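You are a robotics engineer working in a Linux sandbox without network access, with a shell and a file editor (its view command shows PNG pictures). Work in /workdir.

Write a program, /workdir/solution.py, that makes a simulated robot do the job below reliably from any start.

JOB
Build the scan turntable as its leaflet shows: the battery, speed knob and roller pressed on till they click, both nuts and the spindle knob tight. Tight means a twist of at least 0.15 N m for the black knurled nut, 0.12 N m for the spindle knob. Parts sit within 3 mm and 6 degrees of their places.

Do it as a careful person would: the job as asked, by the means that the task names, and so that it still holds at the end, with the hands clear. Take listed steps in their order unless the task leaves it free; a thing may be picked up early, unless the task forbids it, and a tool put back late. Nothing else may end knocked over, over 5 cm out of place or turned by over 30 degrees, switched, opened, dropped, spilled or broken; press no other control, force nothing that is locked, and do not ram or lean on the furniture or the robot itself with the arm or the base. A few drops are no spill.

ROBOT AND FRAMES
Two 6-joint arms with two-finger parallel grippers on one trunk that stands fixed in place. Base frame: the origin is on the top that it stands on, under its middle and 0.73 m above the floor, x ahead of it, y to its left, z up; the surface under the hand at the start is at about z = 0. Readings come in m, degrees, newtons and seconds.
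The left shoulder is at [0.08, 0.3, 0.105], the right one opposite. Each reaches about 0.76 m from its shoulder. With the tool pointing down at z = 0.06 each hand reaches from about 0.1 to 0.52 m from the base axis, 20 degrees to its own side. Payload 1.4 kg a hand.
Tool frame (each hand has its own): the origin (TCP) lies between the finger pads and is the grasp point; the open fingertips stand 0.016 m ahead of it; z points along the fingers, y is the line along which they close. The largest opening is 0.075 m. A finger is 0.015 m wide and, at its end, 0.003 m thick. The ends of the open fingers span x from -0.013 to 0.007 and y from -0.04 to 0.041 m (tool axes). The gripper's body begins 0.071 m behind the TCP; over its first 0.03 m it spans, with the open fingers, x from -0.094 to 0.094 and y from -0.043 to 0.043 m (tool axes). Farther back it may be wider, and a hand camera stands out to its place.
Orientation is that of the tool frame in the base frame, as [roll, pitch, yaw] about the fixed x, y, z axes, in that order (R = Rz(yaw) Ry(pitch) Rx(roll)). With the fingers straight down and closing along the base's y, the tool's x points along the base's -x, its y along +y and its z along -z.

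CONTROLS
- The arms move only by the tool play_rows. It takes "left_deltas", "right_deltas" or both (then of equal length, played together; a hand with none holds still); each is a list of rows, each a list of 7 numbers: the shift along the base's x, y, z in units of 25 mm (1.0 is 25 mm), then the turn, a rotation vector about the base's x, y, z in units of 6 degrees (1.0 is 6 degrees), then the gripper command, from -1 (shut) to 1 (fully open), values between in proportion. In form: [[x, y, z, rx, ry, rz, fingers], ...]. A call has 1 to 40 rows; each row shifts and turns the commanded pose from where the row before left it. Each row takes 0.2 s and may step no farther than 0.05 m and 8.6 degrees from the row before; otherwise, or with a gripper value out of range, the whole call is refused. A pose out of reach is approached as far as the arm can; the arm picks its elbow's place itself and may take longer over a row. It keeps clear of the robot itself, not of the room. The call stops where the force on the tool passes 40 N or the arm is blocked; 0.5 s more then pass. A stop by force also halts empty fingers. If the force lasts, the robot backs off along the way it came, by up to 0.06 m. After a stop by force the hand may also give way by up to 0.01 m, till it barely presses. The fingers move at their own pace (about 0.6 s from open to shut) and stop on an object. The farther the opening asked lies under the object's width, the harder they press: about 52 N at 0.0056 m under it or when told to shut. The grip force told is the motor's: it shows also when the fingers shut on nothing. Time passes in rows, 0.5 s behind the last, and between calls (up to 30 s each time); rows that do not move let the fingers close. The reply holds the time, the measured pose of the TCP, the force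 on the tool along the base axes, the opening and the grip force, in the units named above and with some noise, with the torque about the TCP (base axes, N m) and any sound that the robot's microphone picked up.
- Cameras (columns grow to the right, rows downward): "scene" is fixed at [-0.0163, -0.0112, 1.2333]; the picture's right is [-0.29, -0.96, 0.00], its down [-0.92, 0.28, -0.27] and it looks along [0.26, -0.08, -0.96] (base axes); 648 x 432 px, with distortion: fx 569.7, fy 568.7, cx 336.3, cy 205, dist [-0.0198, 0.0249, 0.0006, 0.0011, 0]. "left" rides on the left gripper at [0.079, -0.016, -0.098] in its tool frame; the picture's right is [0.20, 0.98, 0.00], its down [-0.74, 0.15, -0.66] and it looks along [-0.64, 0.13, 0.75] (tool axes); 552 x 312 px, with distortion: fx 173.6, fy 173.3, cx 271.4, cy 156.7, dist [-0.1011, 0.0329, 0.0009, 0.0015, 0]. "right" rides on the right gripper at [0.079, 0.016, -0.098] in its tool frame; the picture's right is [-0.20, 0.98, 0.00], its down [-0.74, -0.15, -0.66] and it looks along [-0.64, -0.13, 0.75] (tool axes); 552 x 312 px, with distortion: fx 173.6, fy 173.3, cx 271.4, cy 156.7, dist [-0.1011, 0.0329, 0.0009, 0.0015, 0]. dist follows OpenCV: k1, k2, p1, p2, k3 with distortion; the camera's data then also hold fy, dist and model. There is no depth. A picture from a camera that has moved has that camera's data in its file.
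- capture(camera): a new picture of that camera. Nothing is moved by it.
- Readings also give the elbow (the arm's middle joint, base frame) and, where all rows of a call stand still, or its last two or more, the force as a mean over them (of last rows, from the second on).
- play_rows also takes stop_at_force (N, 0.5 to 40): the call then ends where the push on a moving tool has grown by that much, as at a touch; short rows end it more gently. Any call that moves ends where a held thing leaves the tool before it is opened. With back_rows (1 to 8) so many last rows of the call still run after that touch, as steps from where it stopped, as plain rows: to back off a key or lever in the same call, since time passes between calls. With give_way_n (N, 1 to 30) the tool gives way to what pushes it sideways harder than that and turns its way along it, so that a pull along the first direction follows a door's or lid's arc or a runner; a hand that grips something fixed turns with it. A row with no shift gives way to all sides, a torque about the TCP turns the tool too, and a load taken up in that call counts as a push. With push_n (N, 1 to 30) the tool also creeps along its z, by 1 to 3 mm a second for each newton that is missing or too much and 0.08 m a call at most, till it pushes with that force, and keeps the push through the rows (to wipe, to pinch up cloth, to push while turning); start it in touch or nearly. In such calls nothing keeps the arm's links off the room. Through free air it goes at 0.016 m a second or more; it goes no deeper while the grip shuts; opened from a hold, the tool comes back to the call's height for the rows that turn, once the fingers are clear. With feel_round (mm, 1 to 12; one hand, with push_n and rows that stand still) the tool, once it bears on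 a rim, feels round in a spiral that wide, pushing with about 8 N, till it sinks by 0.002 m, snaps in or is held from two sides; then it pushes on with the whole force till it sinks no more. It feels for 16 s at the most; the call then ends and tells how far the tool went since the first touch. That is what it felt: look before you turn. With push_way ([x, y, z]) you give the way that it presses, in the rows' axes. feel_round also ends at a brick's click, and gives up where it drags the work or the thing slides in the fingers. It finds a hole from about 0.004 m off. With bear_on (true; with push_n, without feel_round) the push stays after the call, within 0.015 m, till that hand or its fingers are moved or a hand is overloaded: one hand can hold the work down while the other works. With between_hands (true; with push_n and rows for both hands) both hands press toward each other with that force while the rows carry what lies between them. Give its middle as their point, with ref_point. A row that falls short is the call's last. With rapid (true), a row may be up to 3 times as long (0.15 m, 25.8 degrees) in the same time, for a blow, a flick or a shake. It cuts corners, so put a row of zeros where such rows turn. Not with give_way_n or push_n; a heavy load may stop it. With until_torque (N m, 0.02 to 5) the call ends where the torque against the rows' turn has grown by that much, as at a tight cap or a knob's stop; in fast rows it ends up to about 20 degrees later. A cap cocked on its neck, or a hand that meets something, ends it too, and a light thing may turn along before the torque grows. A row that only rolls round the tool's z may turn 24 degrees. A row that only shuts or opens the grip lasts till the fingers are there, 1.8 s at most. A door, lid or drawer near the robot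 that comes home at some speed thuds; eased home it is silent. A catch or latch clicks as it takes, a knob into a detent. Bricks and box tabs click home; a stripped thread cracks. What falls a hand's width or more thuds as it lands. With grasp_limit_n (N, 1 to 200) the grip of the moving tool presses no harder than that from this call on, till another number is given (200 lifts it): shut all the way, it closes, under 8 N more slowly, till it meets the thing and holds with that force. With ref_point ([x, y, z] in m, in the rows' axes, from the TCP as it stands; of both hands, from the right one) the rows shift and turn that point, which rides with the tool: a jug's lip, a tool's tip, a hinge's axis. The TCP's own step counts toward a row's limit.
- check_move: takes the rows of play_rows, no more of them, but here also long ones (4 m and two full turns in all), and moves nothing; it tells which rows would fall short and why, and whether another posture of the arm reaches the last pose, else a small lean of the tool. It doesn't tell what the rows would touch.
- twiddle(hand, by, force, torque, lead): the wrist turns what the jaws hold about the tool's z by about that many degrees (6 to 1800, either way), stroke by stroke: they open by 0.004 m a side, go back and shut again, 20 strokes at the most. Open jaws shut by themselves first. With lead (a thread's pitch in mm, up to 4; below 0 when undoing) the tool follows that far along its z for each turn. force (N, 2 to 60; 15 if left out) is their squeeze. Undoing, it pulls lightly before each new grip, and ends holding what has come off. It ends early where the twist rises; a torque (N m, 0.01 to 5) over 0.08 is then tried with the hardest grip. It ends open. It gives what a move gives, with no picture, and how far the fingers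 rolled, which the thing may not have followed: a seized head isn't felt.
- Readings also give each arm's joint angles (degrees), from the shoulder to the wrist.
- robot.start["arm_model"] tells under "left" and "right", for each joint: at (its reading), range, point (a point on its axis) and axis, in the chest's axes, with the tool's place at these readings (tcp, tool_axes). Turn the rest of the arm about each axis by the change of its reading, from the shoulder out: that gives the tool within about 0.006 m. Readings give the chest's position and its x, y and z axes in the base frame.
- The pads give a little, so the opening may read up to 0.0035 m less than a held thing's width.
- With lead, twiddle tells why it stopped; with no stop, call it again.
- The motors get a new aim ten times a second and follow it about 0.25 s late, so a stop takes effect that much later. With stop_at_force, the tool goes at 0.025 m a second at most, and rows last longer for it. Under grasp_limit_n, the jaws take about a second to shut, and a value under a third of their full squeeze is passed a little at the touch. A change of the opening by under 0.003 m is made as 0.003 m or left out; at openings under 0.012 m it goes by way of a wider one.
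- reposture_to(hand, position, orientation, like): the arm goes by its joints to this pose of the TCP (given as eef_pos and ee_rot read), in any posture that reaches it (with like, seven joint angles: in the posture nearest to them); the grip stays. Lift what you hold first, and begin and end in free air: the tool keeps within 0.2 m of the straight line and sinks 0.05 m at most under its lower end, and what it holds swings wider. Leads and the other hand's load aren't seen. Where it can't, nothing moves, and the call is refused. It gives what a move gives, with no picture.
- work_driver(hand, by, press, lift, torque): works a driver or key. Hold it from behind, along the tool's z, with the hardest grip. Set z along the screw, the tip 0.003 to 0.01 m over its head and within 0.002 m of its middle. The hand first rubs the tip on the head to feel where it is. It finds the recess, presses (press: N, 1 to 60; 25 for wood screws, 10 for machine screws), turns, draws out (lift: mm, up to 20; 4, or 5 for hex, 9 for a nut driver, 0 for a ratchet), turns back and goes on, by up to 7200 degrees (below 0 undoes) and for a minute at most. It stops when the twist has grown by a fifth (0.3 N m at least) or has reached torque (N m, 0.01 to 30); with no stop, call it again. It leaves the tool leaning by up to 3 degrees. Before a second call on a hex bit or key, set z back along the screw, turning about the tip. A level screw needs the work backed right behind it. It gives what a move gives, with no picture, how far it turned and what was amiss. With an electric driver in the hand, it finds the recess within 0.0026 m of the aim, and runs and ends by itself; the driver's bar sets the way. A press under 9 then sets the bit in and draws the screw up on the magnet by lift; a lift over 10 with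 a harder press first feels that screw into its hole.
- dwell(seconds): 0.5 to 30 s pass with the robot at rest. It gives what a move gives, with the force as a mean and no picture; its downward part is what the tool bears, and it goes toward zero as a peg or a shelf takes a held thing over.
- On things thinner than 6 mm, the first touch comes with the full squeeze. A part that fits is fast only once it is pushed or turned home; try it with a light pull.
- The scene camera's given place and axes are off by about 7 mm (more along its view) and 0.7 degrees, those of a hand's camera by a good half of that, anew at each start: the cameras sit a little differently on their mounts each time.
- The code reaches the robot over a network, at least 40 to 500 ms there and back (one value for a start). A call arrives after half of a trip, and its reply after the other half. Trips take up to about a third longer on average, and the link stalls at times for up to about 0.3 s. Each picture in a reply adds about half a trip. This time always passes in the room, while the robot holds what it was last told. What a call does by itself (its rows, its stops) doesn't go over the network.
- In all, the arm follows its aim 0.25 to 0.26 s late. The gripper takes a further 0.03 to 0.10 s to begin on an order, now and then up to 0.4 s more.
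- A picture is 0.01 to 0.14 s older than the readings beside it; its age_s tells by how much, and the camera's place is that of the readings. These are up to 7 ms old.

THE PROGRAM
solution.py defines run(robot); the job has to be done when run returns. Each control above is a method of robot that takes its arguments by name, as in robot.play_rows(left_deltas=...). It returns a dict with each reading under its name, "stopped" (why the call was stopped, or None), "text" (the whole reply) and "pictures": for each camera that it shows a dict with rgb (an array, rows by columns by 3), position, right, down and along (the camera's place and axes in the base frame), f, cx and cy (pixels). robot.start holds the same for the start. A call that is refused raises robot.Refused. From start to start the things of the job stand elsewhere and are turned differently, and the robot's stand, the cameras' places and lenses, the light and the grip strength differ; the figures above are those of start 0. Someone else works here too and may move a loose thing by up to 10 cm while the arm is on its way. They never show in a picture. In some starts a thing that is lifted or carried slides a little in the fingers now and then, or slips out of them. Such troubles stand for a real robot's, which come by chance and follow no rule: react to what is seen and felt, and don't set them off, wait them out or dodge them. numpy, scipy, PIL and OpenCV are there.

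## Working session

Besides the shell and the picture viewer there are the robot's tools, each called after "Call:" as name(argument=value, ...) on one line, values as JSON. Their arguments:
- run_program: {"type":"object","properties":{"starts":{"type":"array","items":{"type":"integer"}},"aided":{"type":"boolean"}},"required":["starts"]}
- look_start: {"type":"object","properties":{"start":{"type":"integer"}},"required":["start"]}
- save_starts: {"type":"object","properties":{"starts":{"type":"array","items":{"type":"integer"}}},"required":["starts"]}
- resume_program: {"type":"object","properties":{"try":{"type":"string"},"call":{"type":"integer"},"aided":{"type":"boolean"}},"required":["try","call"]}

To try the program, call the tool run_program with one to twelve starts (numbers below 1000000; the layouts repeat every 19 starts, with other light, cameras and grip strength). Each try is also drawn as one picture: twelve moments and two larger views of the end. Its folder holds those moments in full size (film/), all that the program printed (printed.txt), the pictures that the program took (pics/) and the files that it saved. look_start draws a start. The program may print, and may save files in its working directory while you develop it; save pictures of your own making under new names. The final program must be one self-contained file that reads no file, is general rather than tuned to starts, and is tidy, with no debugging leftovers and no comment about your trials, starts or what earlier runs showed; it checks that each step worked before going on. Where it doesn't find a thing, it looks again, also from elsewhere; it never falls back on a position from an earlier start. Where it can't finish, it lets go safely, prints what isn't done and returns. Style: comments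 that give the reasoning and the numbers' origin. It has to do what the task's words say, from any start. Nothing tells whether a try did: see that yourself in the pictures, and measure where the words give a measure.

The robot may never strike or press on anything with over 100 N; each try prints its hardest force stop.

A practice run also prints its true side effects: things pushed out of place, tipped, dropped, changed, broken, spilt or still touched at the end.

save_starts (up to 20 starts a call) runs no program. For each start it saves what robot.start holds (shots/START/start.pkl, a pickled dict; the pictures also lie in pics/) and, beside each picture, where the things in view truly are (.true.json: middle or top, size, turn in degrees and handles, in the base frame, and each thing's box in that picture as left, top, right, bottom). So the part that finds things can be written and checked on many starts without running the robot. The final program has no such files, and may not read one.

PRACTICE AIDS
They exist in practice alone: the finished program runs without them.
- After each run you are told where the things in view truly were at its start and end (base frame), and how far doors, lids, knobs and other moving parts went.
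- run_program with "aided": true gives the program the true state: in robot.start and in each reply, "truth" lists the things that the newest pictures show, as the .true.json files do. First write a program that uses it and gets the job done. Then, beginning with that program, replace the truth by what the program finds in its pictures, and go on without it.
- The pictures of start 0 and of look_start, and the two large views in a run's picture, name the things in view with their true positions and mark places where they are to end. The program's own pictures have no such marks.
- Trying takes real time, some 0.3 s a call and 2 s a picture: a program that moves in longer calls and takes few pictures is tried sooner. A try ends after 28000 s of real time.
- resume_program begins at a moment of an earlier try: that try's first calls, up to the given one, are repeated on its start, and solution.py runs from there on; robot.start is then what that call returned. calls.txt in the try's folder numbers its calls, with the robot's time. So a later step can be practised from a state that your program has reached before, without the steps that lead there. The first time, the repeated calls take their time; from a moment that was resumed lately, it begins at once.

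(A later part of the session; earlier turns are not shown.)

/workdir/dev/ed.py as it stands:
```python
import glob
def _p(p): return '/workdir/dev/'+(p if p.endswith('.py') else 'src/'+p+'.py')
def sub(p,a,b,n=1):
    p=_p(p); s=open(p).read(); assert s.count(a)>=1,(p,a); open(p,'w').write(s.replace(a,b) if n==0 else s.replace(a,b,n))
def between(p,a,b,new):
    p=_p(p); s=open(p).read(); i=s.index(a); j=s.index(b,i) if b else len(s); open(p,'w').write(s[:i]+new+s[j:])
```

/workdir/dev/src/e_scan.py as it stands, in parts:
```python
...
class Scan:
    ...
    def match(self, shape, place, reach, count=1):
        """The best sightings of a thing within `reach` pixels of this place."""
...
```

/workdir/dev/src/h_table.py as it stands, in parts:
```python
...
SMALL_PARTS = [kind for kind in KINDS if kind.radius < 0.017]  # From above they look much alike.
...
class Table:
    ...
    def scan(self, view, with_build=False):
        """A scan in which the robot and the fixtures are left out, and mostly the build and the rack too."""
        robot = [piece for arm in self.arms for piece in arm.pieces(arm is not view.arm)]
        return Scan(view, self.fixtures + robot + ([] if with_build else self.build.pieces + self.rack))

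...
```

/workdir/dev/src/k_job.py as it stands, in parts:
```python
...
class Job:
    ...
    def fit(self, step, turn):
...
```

```bash
cd /workdir/dev; wc -l src/*; grep -n "def identify" -A75 src/h_table.py
```

```text
   131 src/a_head.py
   174 src/b_shapes.py
   113 src/c_kit.py
   169 src/d_view.py
   170 src/e_kin.py
   263 src/e_scan.py
   299 src/f_arm.py
    79 src/g_calib.py
   282 src/h_table.py
   177 src/i_plan.py
   357 src/j_hand.py
   397 src/k_job.py
  2611 total
137:    def identify(self, whole, scan, thing):
138-        """Tells by its edges and colours in a hand's picture what a thing is, and just where.  The right kind has
139-        0.6 to 0.95 of its edges matched.  Those against the build or a leaflet count only if too few others show."""
140-        others, options = self.around(thing), []
141-        plain = lambda view: len(view.edge_marks(thing.shape, thing.pose, others)[0]) > 0.5 * len(thing.edges(view.eye))
142-        if not (view := next(filter(plain, (scan.view, whole)), None)):
143-            return
144-        if astray(thing.pose):  # Its colours have been weighed already.
145-            fit = search_fit(view, thing.shape, thing.pose, thing.doubt + spread(1.5 * MM, 2 * DEG), others)
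146-            note('ident2', kind=thing.shape, match=fit.match, pose=fit.pose, guess=thing.pose, cam=view.pose, tool=view.arm.tool, w=view.arm.opening)  # DEV
147-            return self.confirm(thing, thing.shape, fit, fit.match > 0.42)
148-        for kind in SMALL_PARTS if thing.shape in SMALL_PARTS else [thing.shape]:
149-            doubt = spread(np.array([5, 5, 0.8]) * MM, np.array([0.3, 0.3, 0.01 if kind.period == 15 else 9]) * DEG)
150-            guess = levelled(thing.pose)
151-            # Prints and shadows have edges too, so the place that the colours suggest is tried as well.
152-            fits = [search_fit(view, kind, guess, doubt, others)]
153-            fits += [Fit(view, kind, guess, doubt, others, start=seen.pose) for seen in scan.match(kind, guess, 12)]
154-            if kind is PLATTER:
155-                fits = [platter_fit(view, kind, max(fits, key=lambda fit: fit.match).pose, others)]
156-            for fit in fits:
157-                colour = max([-0.5] + [seen.quality for seen in scan.match(kind, fit.pose, 2)])
158-                options.append((fit.match + colour + 0.1 * (kind is thing.shape), colour, kind, fit))
159-        score, thing.quality, kind, fit = max(options, key=lambda option: option[0])
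160-        note('ident', was=thing.shape, worth=thing.worth, kind=kind, score=score, match=fit.match, pose=fit.pose, guess=thing.pose, cam=view.pose, tool=view.arm.tool, w=view.arm.opening)  # DEV
161-        self.confirm(thing, kind, fit, min(fit.match, score - 0.15) > 0.58)
162-
163-    def confirm(self, thing, kind, fit, holds):
164-        """Takes a thing to be of this kind and where this fit has it, or else to be a mistake."""
165-        if holds:
166-            thing.shape, thing.pose, thing.doubt = kind, fit.pose, fit.doubt
167-            thing.worth = SURE + min(fit.match, thing.quality + 0.6) - self.foreign(fit.pose)
168-            self.loose = [other for other in self.loose if other is thing or not overlap(other, thing)]
169-            self.clutter = [piece for piece in self.clutter if length(piece.mean(0) - fit.pose[:3, 3]) > kind.radius + 0.02]
170-        else:
171-            thing.worth = 0.0
172-            self.mistakes.append(copy.copy(thing))
173-
174-    def examine(self, view, centre):
175-        """Brings the things around a point up to date from a hand's picture: colours propose, edges confirm."""
176-        scan = self.scan(view)
177-        wanted = lambda points: (length(points[..., :2] - centre[:2]) < 0.12) & self.is_ours(points)
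178-        for thing in [thing for thing in self.loose if wanted(thing.pose[:3, 3])]:
179-            self.identify(view, scan, thing)
180-        for thing in self.take_in(scan, wanted):
181-            self.identify(view, scan, thing)
182-
183-    def disbelieve(self, parts):
184-        """Forgets these sightings, so that the parts are searched for and looked at anew."""
185-        self.mistakes += parts
186-        self.loose = [thing for thing in self.loose if thing not in parts]
187-
188-    def blind_spots(self):
189-        """The points of the table at which the overview shows neither the mat nor a known thing, amid most others first."""
190-        view, terrain = self.overview.view, self.terrain(self.arms[0])
191-        points = np.array([[x, self.base[1, 3] + y, 0] for x in np.arange(0.06, 0.64, 0.03) for y in np.arange(-0.42, 0.43, 0.03)])
192-        mat = sample(grown(self.overview.mat, 4).astype(np.uint8), view.project(points))
193-        points = points[~(view.shows(view.project(points)) & (mat > 0)) & [terrain.is_bare(point, 0.02) for point in points]]
194-        return sorted(points, key=lambda point: -np.sum(length(points - point) < 0.08))
195-
196-    def hiding_places(self, kind):
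197-        """Where to look for a part till one is found: at all that has not been made out, and where the
198-        overview is blind.  Only then will one do that lies near the neighbour's things; else look all over."""
199-        unsure = [thing for thing in self.parts(kind) + self.loose if thing.worth < SURE]
200-        near = [thing.pose[:3, 3] for thing in unsure if not self.trusts(thing)] + [piece.mean(0) for piece in self.clutter]
201-        near += self.blind_spots() + [piece.mean(0) for piece in self.rack] + [thing.pose[:3, 3] for thing in unsure]
202-        grid = [np.array([x, self.base[1, 3] + y, 0]) for x in (0.1, 0.26, 0.42, 0.57) for y in np.arange(-0.45, 0.5, 0.15)]
203-        visited = []
204-        for places, will_do in (([place for place in near if not self.foreign(pose(place))], self.trusts),
205-                                (near + grid, lambda part: part.worth > 0.6)):
206-            for place in places:
207-                if any(map(will_do, self.parts(kind))):
208-                    return
209-                if all(length((place - other)[:2]) > 0.09 for other in visited):
210-                    visited.append(place)
211-                    yield place * [1, 1, 0]
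212-
```

```bash
cd /workdir/dev; cat > /tmp/e4.py <<'EOF'
from ed import *
sub('h_table', """                colour = max([-0.5] + [seen.quality for seen in scan.match(kind, fit.pose, 2)])
""", """                # Small parts are told apart by colour; a large one's outline holds even where its colour is washed out.
                colour = max([-0.5 * (kind in SMALL_PARTS)] + [seen.quality for seen in scan.match(kind, fit.pose, 2)])
""")
EOF
PYTHONPATH=. python /tmp/e4.py; sed -n 150,163p src/h_table.py; cat src/a_head.py src/b_shapes.py
```

```text
            guess = levelled(thing.pose)
            # Prints and shadows have edges too, so the place that the colours suggest is tried as well.
            fits = [search_fit(view, kind, guess, doubt, others)]
            fits += [Fit(view, kind, guess, doubt, others, start=seen.pose) for seen in scan.match(kind, guess, 12)]
            if kind is PLATTER:
                fits = [platter_fit(view, kind, max(fits, key=lambda fit: fit.match).pose, others)]
            for fit in fits:
                # Small parts are told apart by colour; a large one's outline holds even where its colour is washed out.
                colour = max([-0.5 * (kind in SMALL_PARTS)] + [seen.quality for seen in scan.match(kind, fit.pose, 2)])
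                options.append((fit.match + colour + 0.1 * (kind is thing.shape), colour, kind, fit))
        score, thing.quality, kind, fit = max(options, key=lambda option: option[0])
        note('ident', was=thing.shape, worth=thing.worth, kind=kind, score=score, match=fit.match, pose=fit.pose, guess=thing.pose, cam=view.pose, tool=view.arm.tool, w=view.arm.opening)  # DEV
        self.confirm(thing, kind, fit, min(fit.match, score - 0.15) > 0.58)

"""Builds the scan turntable as its leaflet shows."""

import collections
import copy
import functools
import itertools

import cv2
import numpy as np
from scipy import ndimage
from scipy.optimize import least_squares
from scipy.spatial import ConvexHull
from scipy.spatial.transform import Rotation

MM = 0.001
DEG = np.pi / 180
UP = np.array([0.0, 0.0, 1.0])
RANDOM = np.random.default_rng(0)


class Setback(Exception):
    """Something did not go as planned; the step has to be taken up anew."""


# ---------------------------------------------------------------------------
# Poses: 4 x 4 matrices; all helpers also take stacks of them.
# ---------------------------------------------------------------------------

def turn(vector):
    """Rotation matrix of a rotation vector."""
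    vector = np.asarray(vector, float)
    flat = Rotation.from_rotvec(vector.reshape(-1, 3)).as_matrix()
    return flat.reshape(vector.shape[:-1] + (3, 3))


def turn_vector(matrix):
    """Rotation vector of a rotation matrix."""
    flat = Rotation.from_matrix(matrix.reshape(-1, 3, 3)).as_rotvec()
    return flat.reshape(matrix.shape[:-1])


def about(axis, angle):
    """Rotation about the x, y or z axis (0, 1, 2)."""
    return turn(np.asarray(angle, float)[..., None] * np.eye(3)[axis])


def pose(position=(0, 0, 0), rotation=np.eye(3)):
    position = np.asarray(position, float)
    out = np.zeros(np.broadcast_shapes(position.shape[:-1], rotation.shape[:-2]) + (4, 4))
    out[..., :3, :3], out[..., :3, 3], out[..., 3, 3] = rotation, position, 1
    return out


def standing(x, y, yaw=0.0, z=0.0):
    """Pose of an upright thing."""
    return pose(np.stack(np.broadcast_arrays(x, y, z), -1), about(2, yaw))


def inverse(t):
    back = np.swapaxes(t[..., :3, :3], -1, -2)
    return pose(-(back @ t[..., :3, 3:])[..., 0], back)


def carry(t, points):
    """Points (n x 3) taken through a pose, or through each pose of a stack."""
    return points @ np.swapaxes(t[..., :3, :3], -1, -2) + t[..., None, :3, 3]


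def shifted(t, shift):
    return pose(t[..., :3, 3] + shift, t[..., :3, :3])


def raised(t, height):
    return shifted(t, np.asarray(height)[..., None] * UP)


def nudged(t, step):
    """The pose shifted by step[:3] and turned about its own origin by step[3:]."""
    return pose(t[..., :3, 3] + step[..., :3], turn(step[..., 3:]) @ t[..., :3, :3])


def gap(a, b):
    """The step that nudges pose b into pose a."""
    spin = turn_vector(a[..., :3, :3] @ np.swapaxes(b[..., :3, :3], -1, -2))
    return np.concatenate([a[..., :3, 3] - b[..., :3, 3], spin], -1)


def yaw_of(t):
    return np.arctan2(t[..., 1, 0], t[..., 0, 0])


def levelled(t, z=0.0):
    """The upright pose at this height that is nearest to a pose."""
    return standing(*t[:2, 3], yaw_of(t), z)


def lean_of(t):
    """Angle between a pose's z axis and the vertical."""
    return np.arccos(np.clip(t[..., 2, 2], -1, 1))


def wrapped(angle, period=2 * np.pi):
    return (angle + period / 2) % period - period / 2


def length(v):
    return np.linalg.norm(v, axis=-1)


def unit(v):
    return v / (length(v)[..., None] + 1e-12)


def lever(arm):
    """Matrix that turns a step about one point into the same step about a point `arm` from it."""
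    out = np.eye(6)
    out[:3, 3:] = np.cross(np.eye(3), arm).T
    return out


def spread(shift, spin, axes=np.eye(3), arm=np.zeros(3)):
    """Covariance of a step, from the standard deviations of a shift along and a turn about these
    axes; the step is taken about a point `arm` from the middle of that turn."""
    root = lever(arm) @ np.kron(np.eye(2), axes) * np.r_[np.broadcast_to(shift, 3), np.broadcast_to(spin, 3)]
    return root @ root.T


def from_line(points, start, end):
    """Distances of points from the straight piece between two others."""
    off, run = points - start[..., None, :], (end - start)[..., None, :]
    return length(off - np.clip((off * run).sum(-1) / ((run * run).sum(-1) + 1e-12), 0, 1)[..., None] * run)


# ---------------------------------------------------------------------------
# Shapes.  A thing's frame has its origin in the middle of its foot, z up.
# Solids are given in mm.  An edge's sign tells which side of it is brighter
# (+1 outside, -1 inside, 0 either).
# ---------------------------------------------------------------------------

def circle_edge(x, y, radius, z, sign, pitch):
    angle = np.linspace(0, 2 * np.pi, max(8, 4 * round(np.pi / 2 * radius / pitch)), endpoint=False)
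    c, s, zero = np.cos(angle), np.sin(angle), 0 * angle
    return np.c_[x + radius * c, y + radius * s, zero + z, -s, c, zero, zero + sign]


def line_edge(start, end, sign, pitch):
    """Rows of point, direction and sign along a straight edge."""
    start, run = np.array(start), np.subtract(end, start)
    count = max(1, round(length(run) / pitch))
    share = (np.arange(count)[:, None] + 0.5) / count
    return np.c_[start + share * run, np.tile(np.r_[unit(run), sign], (count, 1))]


def slab_span(start, run, low, high):
    """Where along rays they enter and leave the space between two parallel planes."""
    a, b = (low - start) / run, (high - start) / run
    return np.minimum(a, b), np.maximum(a, b)


SKIN = 0.4 * MM  # Solids are shrunk by this for sight lines, so that they don't hide their own edges.


class Cylinder:
    def __init__(self, radius, low, high, colour, at=(0, 0), sign=0):
        self.radius, self.low, self.high = radius * MM, low * MM, high * MM
        self.at, self.colour, self.sign = np.array(at) * MM, colour, sign

    def hides(self, points, run):
        enter, leave = slab_span(points[:, 2], run[:, 2], self.low + SKIN, self.high - SKIN)
        enter, leave = np.maximum(enter, 0), np.minimum(leave, 1)
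        off, flat = points[:, :2] - self.at, run[:, :2]
        nearest = np.clip(-(off * flat).sum(1) / (flat * flat).sum(1), enter, leave)
        return (enter < leave) & (length(off + nearest[:, None] * flat) < self.radius - SKIN)

    def edges(self, eye, pitch):
        out = [circle_edge(*self.at, self.radius, self.high, self.sign, pitch),
               circle_edge(*self.at, self.radius, self.low, 0, pitch)]
        way = eye[:2] - self.at
        half = np.arccos(min(1, self.radius / length(way)))
        for angle in np.arctan2(way[1], way[0]) + np.array([-half, half]):
            foot = self.at + self.radius * np.array([np.cos(angle), np.sin(angle)])
            out.append(line_edge([*foot, self.low], [*foot, self.high], 0, pitch))
        return out

    def surface(self, pitch):
        levels = np.linspace(self.low, self.high, 2 + int((self.high - self.low) / (3 * pitch)))
        return np.vstack([circle_edge(*self.at, self.radius, z, 0, pitch)[:, :3] for z in levels])


class Box:
    def __init__(self, size, low, high, colour, sign=0):
        self.low_corner, self.high_corner = np.r_[-np.array(size) / 2, low] * MM, np.r_[np.array(size) / 2, high] * MM
        self.colour, self.sign = colour, sign

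    def hides(self, points, run):
        enter, leave = slab_span(points, run, self.low_corner + SKIN, self.high_corner - SKIN)
        return np.maximum(enter.max(1), 0) < np.minimum(leave.min(1), 1)

    def edges(self, eye, pitch):
        """With a sign, only the outline is given: between its own faces the contrast is poor."""
        (x0, y0, z0), (x1, y1, z1) = self.low_corner, self.high_corner
        corners = np.array([[x0, y0], [x1, y0], [x1, y1], [x0, y1]])
        out = []
        for a, b in zip(corners, np.roll(corners, -1, 0)):
            facing = (eye[:2] - a) @ [b[1] - a[1], a[0] - b[0]] > 0
            if facing:
                out.append(line_edge([*a, z0], [*b, z0], self.sign, pitch))
            if not (facing and self.sign):
                out.append(line_edge([*a, z1], [*b, z1], self.sign, pitch))
            out.append(line_edge([*a, z0], [*a, z1], 0, pitch))
        return out

    def surface(self, pitch):
        axes = [np.linspace(a, b, 2 + int((b - a) / (2 * pitch))) for a, b in zip(self.low_corner, self.high_corner)]
        grid = np.stack(np.meshgrid(*axes, indexing='ij'), -1)
        return np.vstack([side.reshape(-1, 3) for side in (grid[0], grid[-1], grid[:, 0], grid[:, -1])])


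class Ball:
    def __init__(self, radius, z, colour):
        self.radius, self.middle, self.colour = radius * MM, z * MM * UP, colour

    def hides(self, points, run):
        off = points - self.middle
        nearest = np.clip(-(off * run).sum(1) / (run * run).sum(1), 0, 1)
        return length(off + nearest[:, None] * run) < self.radius - SKIN

    def edges(self, eye, pitch):
        way = unit(eye - self.middle)
        across = unit(np.cross(UP + 1e-6, way))
        axes = np.array([across, np.cross(way, across), way])
        rim = circle_edge(0, 0, self.radius, 0, 0, pitch)
        return [np.c_[rim[:, :3] @ axes + self.middle, rim[:, 3:6] @ axes, rim[:, 6]]]

    def surface(self, pitch):
        angles = np.arange(pitch / 2, np.pi * self.radius, pitch) / self.radius
        return np.vstack([circle_edge(0, 0, self.radius * np.sin(a), self.radius * np.cos(a), 0, pitch)[:, :3]
                          for a in angles]) + self.middle


class Shape:
    """Solids, and the edges of holes and rims on their tops: rings (x, y, radius, z, sign) and
    frames (x, y, length, width, z, sign).  `patches` are flat solids that only lend their colour."""

    def __init__(self, solids, rings=(), frames=(), patches=(), pitch=1.5):
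        self.solids, self.pitch = solids, pitch * MM
        holes = [Cylinder(radius, z, z, 'hole', (x, y)) for x, y, radius, z, sign in rings if sign > 0]
        self.patches = [(patch.surface(4 * MM), patch.colour) for patch in [*patches, *holes]]
        self.marks = [circle_edge(*np.multiply(ring[:4], MM), ring[4], self.pitch) for ring in rings]
        for x, y, a, b, z, sign in frames:
            corners = (np.array([[-a, -b, 0], [a, -b, 0], [a, b, 0], [-a, b, 0]]) / 2 + [x, y, z]) * MM
            self.marks += [line_edge(p, q, sign, self.pitch) for p, q in zip(corners, np.roll(corners, -1, 0))]
        self.pieces = [solid.surface(4 * MM) for solid in solids]  # Points on each solid's sides.
        self.hull = np.vstack(self.pieces)
        self.height = self.hull[:, 2].max()
        self.radius = length(self.hull[:, :2]).max()
        self.middle = UP * self.height / 2

    def hides(self, points, eye):
        run = eye - points
        run = np.where(np.abs(run) < 1e-9, 1e-9, run)
        return np.any([solid.hides(points, run) for solid in self.solids], 0)

    def edges(self, eye):
        """The edge points that can be seen from `eye`.  A side that mirrors its surroundings shows none."""
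        plain = [solid for solid in self.solids if solid.colour != 'mirror']
        rows = np.vstack(self.marks + [edge for solid in plain for edge in solid.edges(eye, self.pitch)])
        return rows[~self.hides(rows[:, :3], eye)]


class Thing:
    """A shape that stands somewhere."""

    def __init__(self, shape, place):
        self.shape, self.pose = shape, place

    @property
    def pieces(self):
        return [carry(self.pose, piece) for piece in self.shape.pieces]

    def hides(self, points, eye):
        back = inverse(self.pose)
        return self.shape.hides(carry(back, points), carry(back, eye[None])[0])

    def edges(self, eye):
        rows = self.shape.edges(carry(inverse(self.pose), eye[None])[0])
        return np.c_[carry(self.pose, rows[:, :3]), rows[:, 3:6] @ self.pose[:3, :3].T, rows[:, 6]]


class Assembly:
    """Several things that are seen as one shape."""

    def __init__(self, things):
        self.things = list(things)

    @property
    def pieces(self):
        return [piece for thing in self.things for piece in thing.pieces]

    def hides(self, points, eye):
        return np.any([thing.hides(points, eye) for thing in self.things], 0)

    def edges(self, eye):
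        rows = np.vstack([thing.edges(eye) for thing in self.things])
        return rows[~self.hides(rows[:, :3], eye)]
```

```bash
cd /workdir/dev; cat src/e_kin.py src/g_calib.py; cat build.py; cat y1.py
```

```text
# ---------------------------------------------------------------------------
# An arm's geometry.
# ---------------------------------------------------------------------------

JOINTS = [0, 1, 3, 4, 5, 6]  # The readings' third joint is a fixed dummy.
TOOL_DOWN = np.diag([-1.0, 1.0, -1.0])


class Linkage:
    """Joint angles to tool pose and back.  The arm swings about an upright axis, pitches about
    three parallel ones, and ends in two wrist axes that cross, so there is a closed form."""

    def __init__(self, model, chest):
        self.stand, self.zero = np.eye(4), np.radians(model['at'])[JOINTS]
        self.low, self.high = np.radians(model['range'])[JOINTS].T
        self.points = np.array(model['point'])[JOINTS] + chest
        self.axes = unit(np.array(model['axis'])[JOINTS])
        left, _, right = np.linalg.svd(np.array(model['tool_axes']).T)
        self.tool = pose(np.add(model['tcp'], chest), left @ right)
        # Restate it all for the posture in which the arm points ahead and the tool straight down.
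        square = self.zero * [0, 1, 1, 1, 0, 0] + [0, 0, 0, 0, np.pi / 2, 0]
        pointing = self.forward(square)[:3, 2]
        square[3] += np.arctan2(pointing[0], -pointing[2])
        self.tool, self.points, axes = self.frames(square)
        self.zero, self.axes = square, np.round(axes)
        self.points[:, 1] = self.points[0, 1]
        self.points[4] = self.points[5] = [*self.points[5, :2], self.points[4, 2]]

    def amended(self, offsets, stand, longer):
        """The same arm with offsets in its joints, standing elsewhere, and with its tool shifted."""
        out = copy.copy(self)
        out.zero, out.stand, out.tool = self.zero - offsets, stand, self.tool @ pose(longer)
        return out

    def frames(self, q):
        """The tool's pose, and a point on and the direction of each joint's axis."""
        spins = turn((q - self.zero)[..., None] * self.axes)
        t, points, axes = self.stand, [], []
        for i, (point, axis) in enumerate(zip(self.points, self.axes)):
            t = t @ pose(point - spins[..., i, :, :] @ point, spins[..., i, :, :])
            points.append(carry(t, point[None])[..., 0, :])
            axes.append(t[..., :3, :3] @ axis)
        return t @ self.tool, np.stack(points, -2), np.stack(axes, -2)

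    def forward(self, q):
        return self.frames(q)[0]

    def jacobian(self, q, point=None):
        """Step of the tool (about the TCP or a given point) for each joint's turn."""
        tool, points, axes = self.frames(q)
        point = tool[..., None, :3, 3] if point is None else point
        return np.swapaxes(np.concatenate([np.cross(axes, point - points), axes], -1), -1, -2)

    def inverse(self, tool):
        """Joint angles with the elbow up; not a number where the arm is too short."""
        motion = inverse(self.stand) @ tool @ inverse(self.tool)
        wrist = carry(motion, self.points[4:5])[..., 0, :] - self.points[0] * [1, 1, 0]
        swing = np.arctan2(wrist[..., 1], wrist[..., 0])
        rest = about(2, -swing) @ motion[..., :3, :3]  # = Ry(pitch) Rx(tip) Rz(roll)
        pitch = np.arctan2(rest[..., 0, 2], rest[..., 2, 2])
        tip = -np.arcsin(np.clip(rest[..., 1, 2], -1, 1))
        roll = np.arctan2(rest[..., 1, 0], rest[..., 1, 1])
        # In the arm's plane a point is x - iz, so that a pitch multiplies it by exp(i pitch).
        shoulder, elbow, fist, cross = (p[0] - 1j * p[2] for p in self.points[1:5])
        upper, fore = elbow - shoulder, fist - elbow
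        goal = (self.points[0, 0] + length(wrist[..., :2]) - 1j * wrist[..., 2]
                - (cross - fist) * np.exp(1j * pitch) - shoulder)
        cosine = (np.abs(goal) ** 2 - abs(upper) ** 2 - abs(fore) ** 2) / (2 * abs(upper) * abs(fore))
        bend = np.arccos(np.where(np.abs(cosine) < 1, cosine, np.nan)) - np.angle(fore / upper)
        with np.errstate(invalid='ignore'):
            lift = np.angle(goal / (upper + fore * np.exp(1j * bend)))
        turns = np.stack([swing, lift, bend, pitch - lift - bend, tip, roll], -1)
        return self.zero + turns * self.axes.sum(1)

    def room(self, q):
        """Angle to the nearest end of a joint's range."""
        return np.nan_to_num(np.minimum(q - self.low, self.high - q).min(-1), nan=-1)


# A finger's cross-sections in the tool frame, from its tip back, as measured in the hand camera's
# pictures (mm): z; far and near x; inner and outer y, counted from the gripping face.
FINGER = np.array([[14, -3.5, 6.8, 0, 2.7], [9, -8.6, 7.6, 0.1, 3.2], [-3, -19.3, 7.6, 0.3, 5.2],
                   [-16, -29.1, 8.4, 0.6, 7.2], [-37, -46.8, 9, 1.6, 15.4], [-57, -57, 8.8, 1.8, 23.6],
                   [-87, -62, 9, 2, 26]]) * MM


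def finger_corners(side, opening):
    """Corners of the sections of the finger on the -y or +y side."""
    return np.array([[[x, side * (opening / 2 + y), s[0]] for x in s[1:3] for y in s[3:5]] for s in FINGER])


class FingerOutline:
    """The dark fingers' outline as their own camera sees it; it can be fitted like a shape."""

    def __init__(self, opening):
        self.rows = []
        for side in -1, 1:
            corners = finger_corners(side, opening)
            line = np.vstack([corners[5::-1, 3], corners[:1, 2], corners[:5, 0]])
            self.rows += [line_edge(a, b, side, 2 * MM) for a, b in zip(line, line[1:])]

    def edges(self, eye):
        return np.vstack(self.rows)


def block(*ranges):
    """Corners of a box, from its ranges of x, y and z in mm."""
    return np.array(list(itertools.product(*ranges))) * MM


def hand_pieces(opening):
    """Convex pieces of the gripper, as points in the tool frame."""
    pieces = [block((-94, 14), (-48, 48), (-101, -66)), block((-80, -8), (-36, 36), (-200, -101))]
    for side in (-1, 1):
        corners = finger_corners(side, opening)
        pieces += [corners[i:i + 2].reshape(-1, 3) for i in range(len(corners) - 1)]
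    return pieces


def finger_balls(opening):
    """Balls (x, y, z, radius in the tool frame) that fill the fingers, from the tips back."""
    balls = []
    for z in np.array([14.7, 11, 7, 2, -3, -9, -15, -22, -30, -39, -49, -60, -74]) * MM:
        far, near, inner, outer = (np.interp(-z, -FINGER[:, 0], column) for column in FINGER.T[1:])
        radius = max(outer - inner, 2.6 * MM) / 2
        for x in np.linspace(far + radius, near - radius, 5):
            balls += [[x, side * (opening / 2 + inner + radius), z, radius] for side in (-1, 1)]
    # On the far side, out of the camera's sight, their roots slope up to the body (felt on the spindle's top).
    balls += [[x * MM, side * (opening / 2 + 13 * MM), (x / 2 - 25) * MM, 11 * MM] for x in (-60, -70, -80) for side in (-1, 1)]
    return np.array(balls)


def body_balls(camera):
    """The same for the gripper's body, the wrist, and the camera on its stalk."""
    balls = [[x, y, -84, 19] for x in np.linspace(-76, -4, 5) for y in (-30, -10, 10, 30)]
    balls += [[-44, 0, z, 38] for z in (-125, -160)] + [[x, 0, -108, 13] for x in (25, 45)]
    return np.vstack([np.array(balls) * MM, [*(camera + np.array([4, 0, -5]) * MM), 21 * MM]])


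class Terrain:
    """Heights of what stands on the table, for telling how far points are from all of it."""
    CELL = 2 * MM
    CORNER, CELLS = np.array([-0.2, -0.9]), np.array([550, 900])
    RANGES = np.array([0, 1, 2, 3, 4, 6, 8, 11, 14, 18, 23, 29, 36, 46])  # In cells.

    def __init__(self, pieces):
        """Each convex piece counts as solid from its highest point down."""
        heights = np.zeros(self.CELLS, np.float32)
        for piece in sorted(pieces, key=lambda points: points[:, 2].max()):
            cv2.fillConvexPoly(heights, cv2.convexHull(self.cells(piece)[:, ::-1].copy()), float(piece[:, 2].max()))
        layers = [heights]
        for step in np.diff(self.RANGES):
            layers.append(cv2.dilate(layers[-1], cv2.getStructuringElement(cv2.MORPH_ELLIPSE, (2 * step + 1,) * 2)))
        self.highest = np.stack(layers, -1)  # The highest top within each range.
        self.beside = (np.r_[0, (self.RANGES[1:] + self.RANGES[:-1]) / 2] * self.CELL).astype(np.float32)

    def cells(self, points):
        return np.clip((points[..., :2] - self.CORNER) / self.CELL + 0.5, 0, self.CELLS - 1).astype(np.int32)

    def distance(self, points):
        """Distance of each point from the nearest thing or the table, up to 82 mm."""
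        cells = self.cells(points)
        over = np.maximum(points[..., 2:].astype(np.float32) - self.highest[cells[..., 0], cells[..., 1]], 0)
        return np.minimum(np.sqrt((over * over + self.beside ** 2).min(-1)), self.beside[-1])

    def is_bare(self, point, radius):
        """Whether nothing stands within this radius of a point on the table."""
        return self.highest[(*self.cells(point), np.searchsorted(self.beside, min(radius, self.beside[-1])))] == 0


# ---------------------------------------------------------------------------
# Calibration.  The readings are off by fixed joint offsets of some degrees, and the cameras by
# their mounts.  Pictures of the fingers, and of the base from different postures, tell both.
# ---------------------------------------------------------------------------

# Expected sizes of an arm's errors: joint offsets (6), the TCP's shift at the start (3), the lean
# of the arm's stand (2), the tool's shift on the wrist (3), the camera's shift and turn (6).
ARM_ERRORS = np.r_[np.radians([0.7, 0.7, 0.8, 3.5, 3, 3]), np.array([4, 4, 8]) * MM, [0.5 * DEG] * 2,
                   np.array([1, 1, 3]) * MM, [4 * MM] * 3, [0.4 * DEG] * 3]
# What such a calibration leaves over (play and sag), as a step of the camera.
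CAMERA_SCATTER = spread(0.5 * MM, 0.15 * DEG)
FINGER_SCATTER = spread(0.3 * MM, 0.4 * DEG)


class Calibration:
    """Unknowns: the errors of each arm, then x, y and yaw of the base, counted from a first guess.
    A sighting is of the base from some joint angles, or (with no angles) of the arm's own fingers."""

    def __init__(self, arms, base):
        self.arms, self.guess = list(arms), base
        self.scales = np.r_[np.tile(ARM_ERRORS, len(self.arms)), 0.015, 0.015, 2 * DEG]
        self.values, self.info = np.zeros(len(self.scales)), np.eye(len(self.scales))
        self.sightings = []

    def amended(self, arm, values):
        """The arm's true linkage and camera mount."""
        errors = (values * self.scales)[..., self.arms.index(arm) * len(ARM_ERRORS):]
        offsets, shift, lean, longer, mount, _ = np.split(errors, [6, 9, 11, 14, 20], -1)
        # The offsets turn the tool by degrees, yet where it starts it is only mm off.
        stand = pose(shift - offsets @ arm.motors.jacobian(arm.motors.zero)[:3].T, turn(lean @ np.eye(2, 3)))
        return arm.motors.amended(offsets, stand, longer), nudged(arm.told_mount, mount)

    def base(self, values=None):
        x, y, yaw = np.moveaxis((self.values if values is None else values)[..., -3:] * self.scales[-3:], -1, 0)
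        return standing(self.guess[0, 3] + x, self.guess[1, 3] + y, yaw_of(self.guess) + yaw)

    def expected(self, arm, joints):
        """What is sighted, in the camera's frame; how each unknown moves it there; and its scatter."""
        values = self.values + 1e-4 * np.eye(len(self.values) + 1, len(self.values), -1)
        link, mount = self.amended(arm, values)
        seen = inverse(mount) if joints is None else inverse(link.forward(joints) @ mount) @ self.base(values)
        far = lever(seen[0, :3, 3])
        return seen[0], gap(seen[1:], seen[0]).T / 1e-4, FINGER_SCATTER if joints is None else far @ CAMERA_SCATTER @ far.T

    def gain(self, arm, joints):
        """How much a picture of the base from this posture would add to what is known."""
        _, rates, scatter = self.expected(arm, joints)
        return np.linalg.slogdet(self.info + rates.T @ np.linalg.solve(3 * scatter, rates))[1]

    def sight(self, view, shape, joints):
        """Fits a shape where this view should show it, working in the camera's frame."""
        view = copy.copy(view)
        view.pose, view.blind = np.eye(4), view.blind * (joints is not None)
        seen, rates, scatter = self.expected(view.arm, joints)
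        return search_fit(view, shape, seen, rates @ np.linalg.solve(self.info, rates.T) + 4 * scatter)

    def add(self, arm, joints, fit):
        self.sightings.append((arm, joints, fit.pose, np.linalg.inv(fit.info + np.eye(6))))
        for _ in range(5):
            self.info, pull = np.eye(len(self.values)), -self.values
            for arm, joints, measured, doubt in self.sightings:
                seen, rates, scatter = self.expected(arm, joints)
                miss, weight = gap(measured, seen), np.linalg.inv(doubt + scatter)
                weight /= 1 + min(miss @ weight @ miss / 25, 20)  # One that disagrees with the rest counts less.
                self.info, pull = self.info + rates.T @ weight @ rates, pull + rates.T @ weight @ miss
            self.values = self.values + np.linalg.solve(self.info, pull)
        for arm in self.arms:
            arm.link, arm.mount = self.amended(arm, self.values)

    def learn(self, view):
        """Takes in what a hand's picture shows of the fingers and the base; tells if it shows the base."""
        # A right fit has 0.7 to 0.95 of its marks on edges, a wrong one under 0.5.
        for shape, joints in (FingerOutline(view.arm.opening), None), (BASE, view.joints):
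            fit = self.sight(view, shape, joints)
            if fit.match > 0.6:
                self.add(view.arm, joints, fit)
        return fit.match > 0.6
"""build.py [extra files...] [ck file] [NAME=value] -> ../solution.py ; 'final' alone builds without the recorder and the DEV lines"""
import sys,glob,base64,zlib,re
src=''.join(open(f).read() for f in sorted(glob.glob('/workdir/dev/src/*.py')))
if sys.argv[1:]==['final']: src=''.join(l for l in src.splitlines(True) if not l.rstrip().endswith('# DEV'))
else:
    ck=[f for f in sys.argv[1:] if f.endswith('.pkl')]
    src+=''.join('\n\n'+open('/workdir/dev/'+f).read() for f in sys.argv[1:] if f.endswith('.py'))+open('/workdir/dev/rec.py').read()
    src+=''.join(a+'\n' for a in sys.argv[1:] if '=' in a)
    src+='STATE=%r\nBASECALL=%d\n'%((base64.b64encode(zlib.compress(open(ck[0],'rb').read())),int(re.findall(r'ck_(\d+)',ck[0])[0])) if ck else (None,0))
compile(src,'solution.py','exec'); open('/workdir/solution.py','w').write(src); print(len(src.splitlines()),'lines')
TNAME={'speed controller':CONTROLLER,'battery pack':BATTERY,'can motor':MOTOR,'speed knob':SPEED_KNOB,'drive roller':ROLLER,'idler wheel':IDLER,'drum wheel':DRUM,'ball post':POST,'motor bridge':BRIDGE,'black knurled nut':NUT,'scan platter':PLATTER,'spindle knob':SPINDLE_KNOB,'marker peg':PEG}
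class DevJob(Job):
    """checkpoints, and a line of print for each step"""
    def work(s,step):
        checkpoint(s); n=len(REC.notes); c=len(REC.log)
        try: s.persist(lambda setbacks: s.advance(step, setbacks), TRIES)
        finally: print(summary(step,REC.notes[n:],len(REC.log)-c,c+BASECALL),end='; ')
    def run(s):
        if not STATE: s.prepare()
        try:
            for step in STEPS[s.done:LAST]: s.work(step); s.done+=1
        except Setback: print('GAVE UP'); return
        checkpoint(s); s.overlook()
def summary(step,N,calls,c):
    g=lambda t:[n for n in N if n['tag']==t]; o='%d %s %s p%d'%(c,step.kind.name[-4:],''.join(n['arm'][0] for n in g('move')),sum(n['depth']<step.rim for n in g('peck')))
    if g('sink') and g('sink')[-1]['rocks']: o+=' r%d'%g('sink')[-1]['rocks']
    if g('stroke'): o+=' s%d T%.2f'%(len(g('stroke')),g('stroke')[-1]['T'])
    if g('square'): o+=' q'+','.join('%.1f'%np.degrees(i['off']) for i in g('square'))
    if g('inspect'): o+=' m'+','.join('%.0f'%(i['match']*100) for i in g('inspect'))
    return o
LAST=99; TRIES=4; RESYNC=0
def run(robot):
    s=restore() if STATE else DevJob(robot); s.robot=robot
    for a in s.arms: a.robot=robot
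    if RESYNC:
        for a in s.arms:
            a.read(robot.start); a.take_stand(); P=a.motors.forward(a.joints)
            a.read(robot.reposture_to(hand=a.side,position=P[:3,3].tolist(),orientation=Rotation.from_matrix(P[:3,:3]).as_euler('xyz',degrees=True).tolist(),like=np.insert(np.degrees(a.joints),2,0).tolist())); a.take_stand(); a.command=P
    s.run()
```

```bash
cd /workdir/dev; python build.py y1.py TRIES=12; (python mock.py 3 7 > /tmp/m1.txt 2>&1 &) ; python mock.py 9 14 2>&1 | tail -c 1500; sleep 5; tail -c 1500 /tmp/m1.txt
```

```text
2689 lines
== start 9
54 ller l p2 m90; 81 tery l p3; 106 otor r p2 m90; 130 knob l p2; 155 ller l p2; [191 0] route lacks 9
180 dler l p2 m90; 204 drum l p2 m90; 229 post r p2 m90; 253 post r p2 m90; 277 post r p2 m90; 301 idge l p2 m90; 325 nut r p3 s18 T0.55; 452 nut r p3 s25 T0.55; 622 tter r p2 m90; 647 knob r p3 s18 T0.55; [774 0] route lacks 5
774  peg r p2 q0.0 m90; 802  peg r p2 q0.0 m90; 830  peg l p2 q0.0 m90; wall 15 calls 861 sim 0
== start 14
54 ller l p2 m90; 81 tery l p3; 106 otor r p2 m90; 130 knob l p2; 155 ller r p2; [191 0] route lacks 4
180 dler l p2 m90; 204 drum r p2 m90; 230 post r p2 m90; 254 post r p2 m90; 278 post r p2 m90; 302 idge l p2 m90; 326 nut r p3 s18 T0.55; 453 nut rr p3 s20 T0.55; 614 tter r p2 m90; 639 knob r p3 s18 T0.55; [766 0] route lacks 5
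766  peg r p2 q-0.0 m90; 794  peg r p2 q-0.0 m90; 822  peg r p2 q-0.0 m90; wall 15 calls 852 sim 0
== start 3
54 ller l p2 m90; 81 tery l p3; 106 otor r p2 m90; 130 knob l p2; 156 ller r p2; 181 dler l p2 m90; 205 drum r p2 m90; 233 post r p2 m90; 257 post r p2 m90; 281 post r p2 m90; 305 idge l p2 m90; 329 nut r p3 s18 T0.55; 456 nut r p3 s18 T0.55; 583 tter r p2 m90; 608 knob r p3 s18 T0.55; 735  peg r p2 q-0.0 m90; 763  peg r p2 q-0.0 m90; 791  peg r p2 q-0.0 m90; wall 15 calls 821 sim 0
== start 7
54 ller l p2 m90; 81 tery l p3; 106 otor r p2 m90; 130 knob l p2; 155 ller r p2; 180 dler l p2 m90; 204 drum l p2 m90; 229 post r p2 m90; 253 post r p2 m90; [290 0] route lacks 4
277 post r p2 m90; 301 idge l p2 m90; 325 nut r p3 s18 T0.55; 452 nut r p3 s20 T0.55; 591 tter r p2 m90; [628 0] route lacks 5
616 knob l p3 s28 T0.55; [806 0] route lacks 3
806  peg r p2 q0.0 m90; 834  peg r p2 q0.0 m90; 862  peg r p2 q0.0 m90; wall 14 calls 892 sim 0
```

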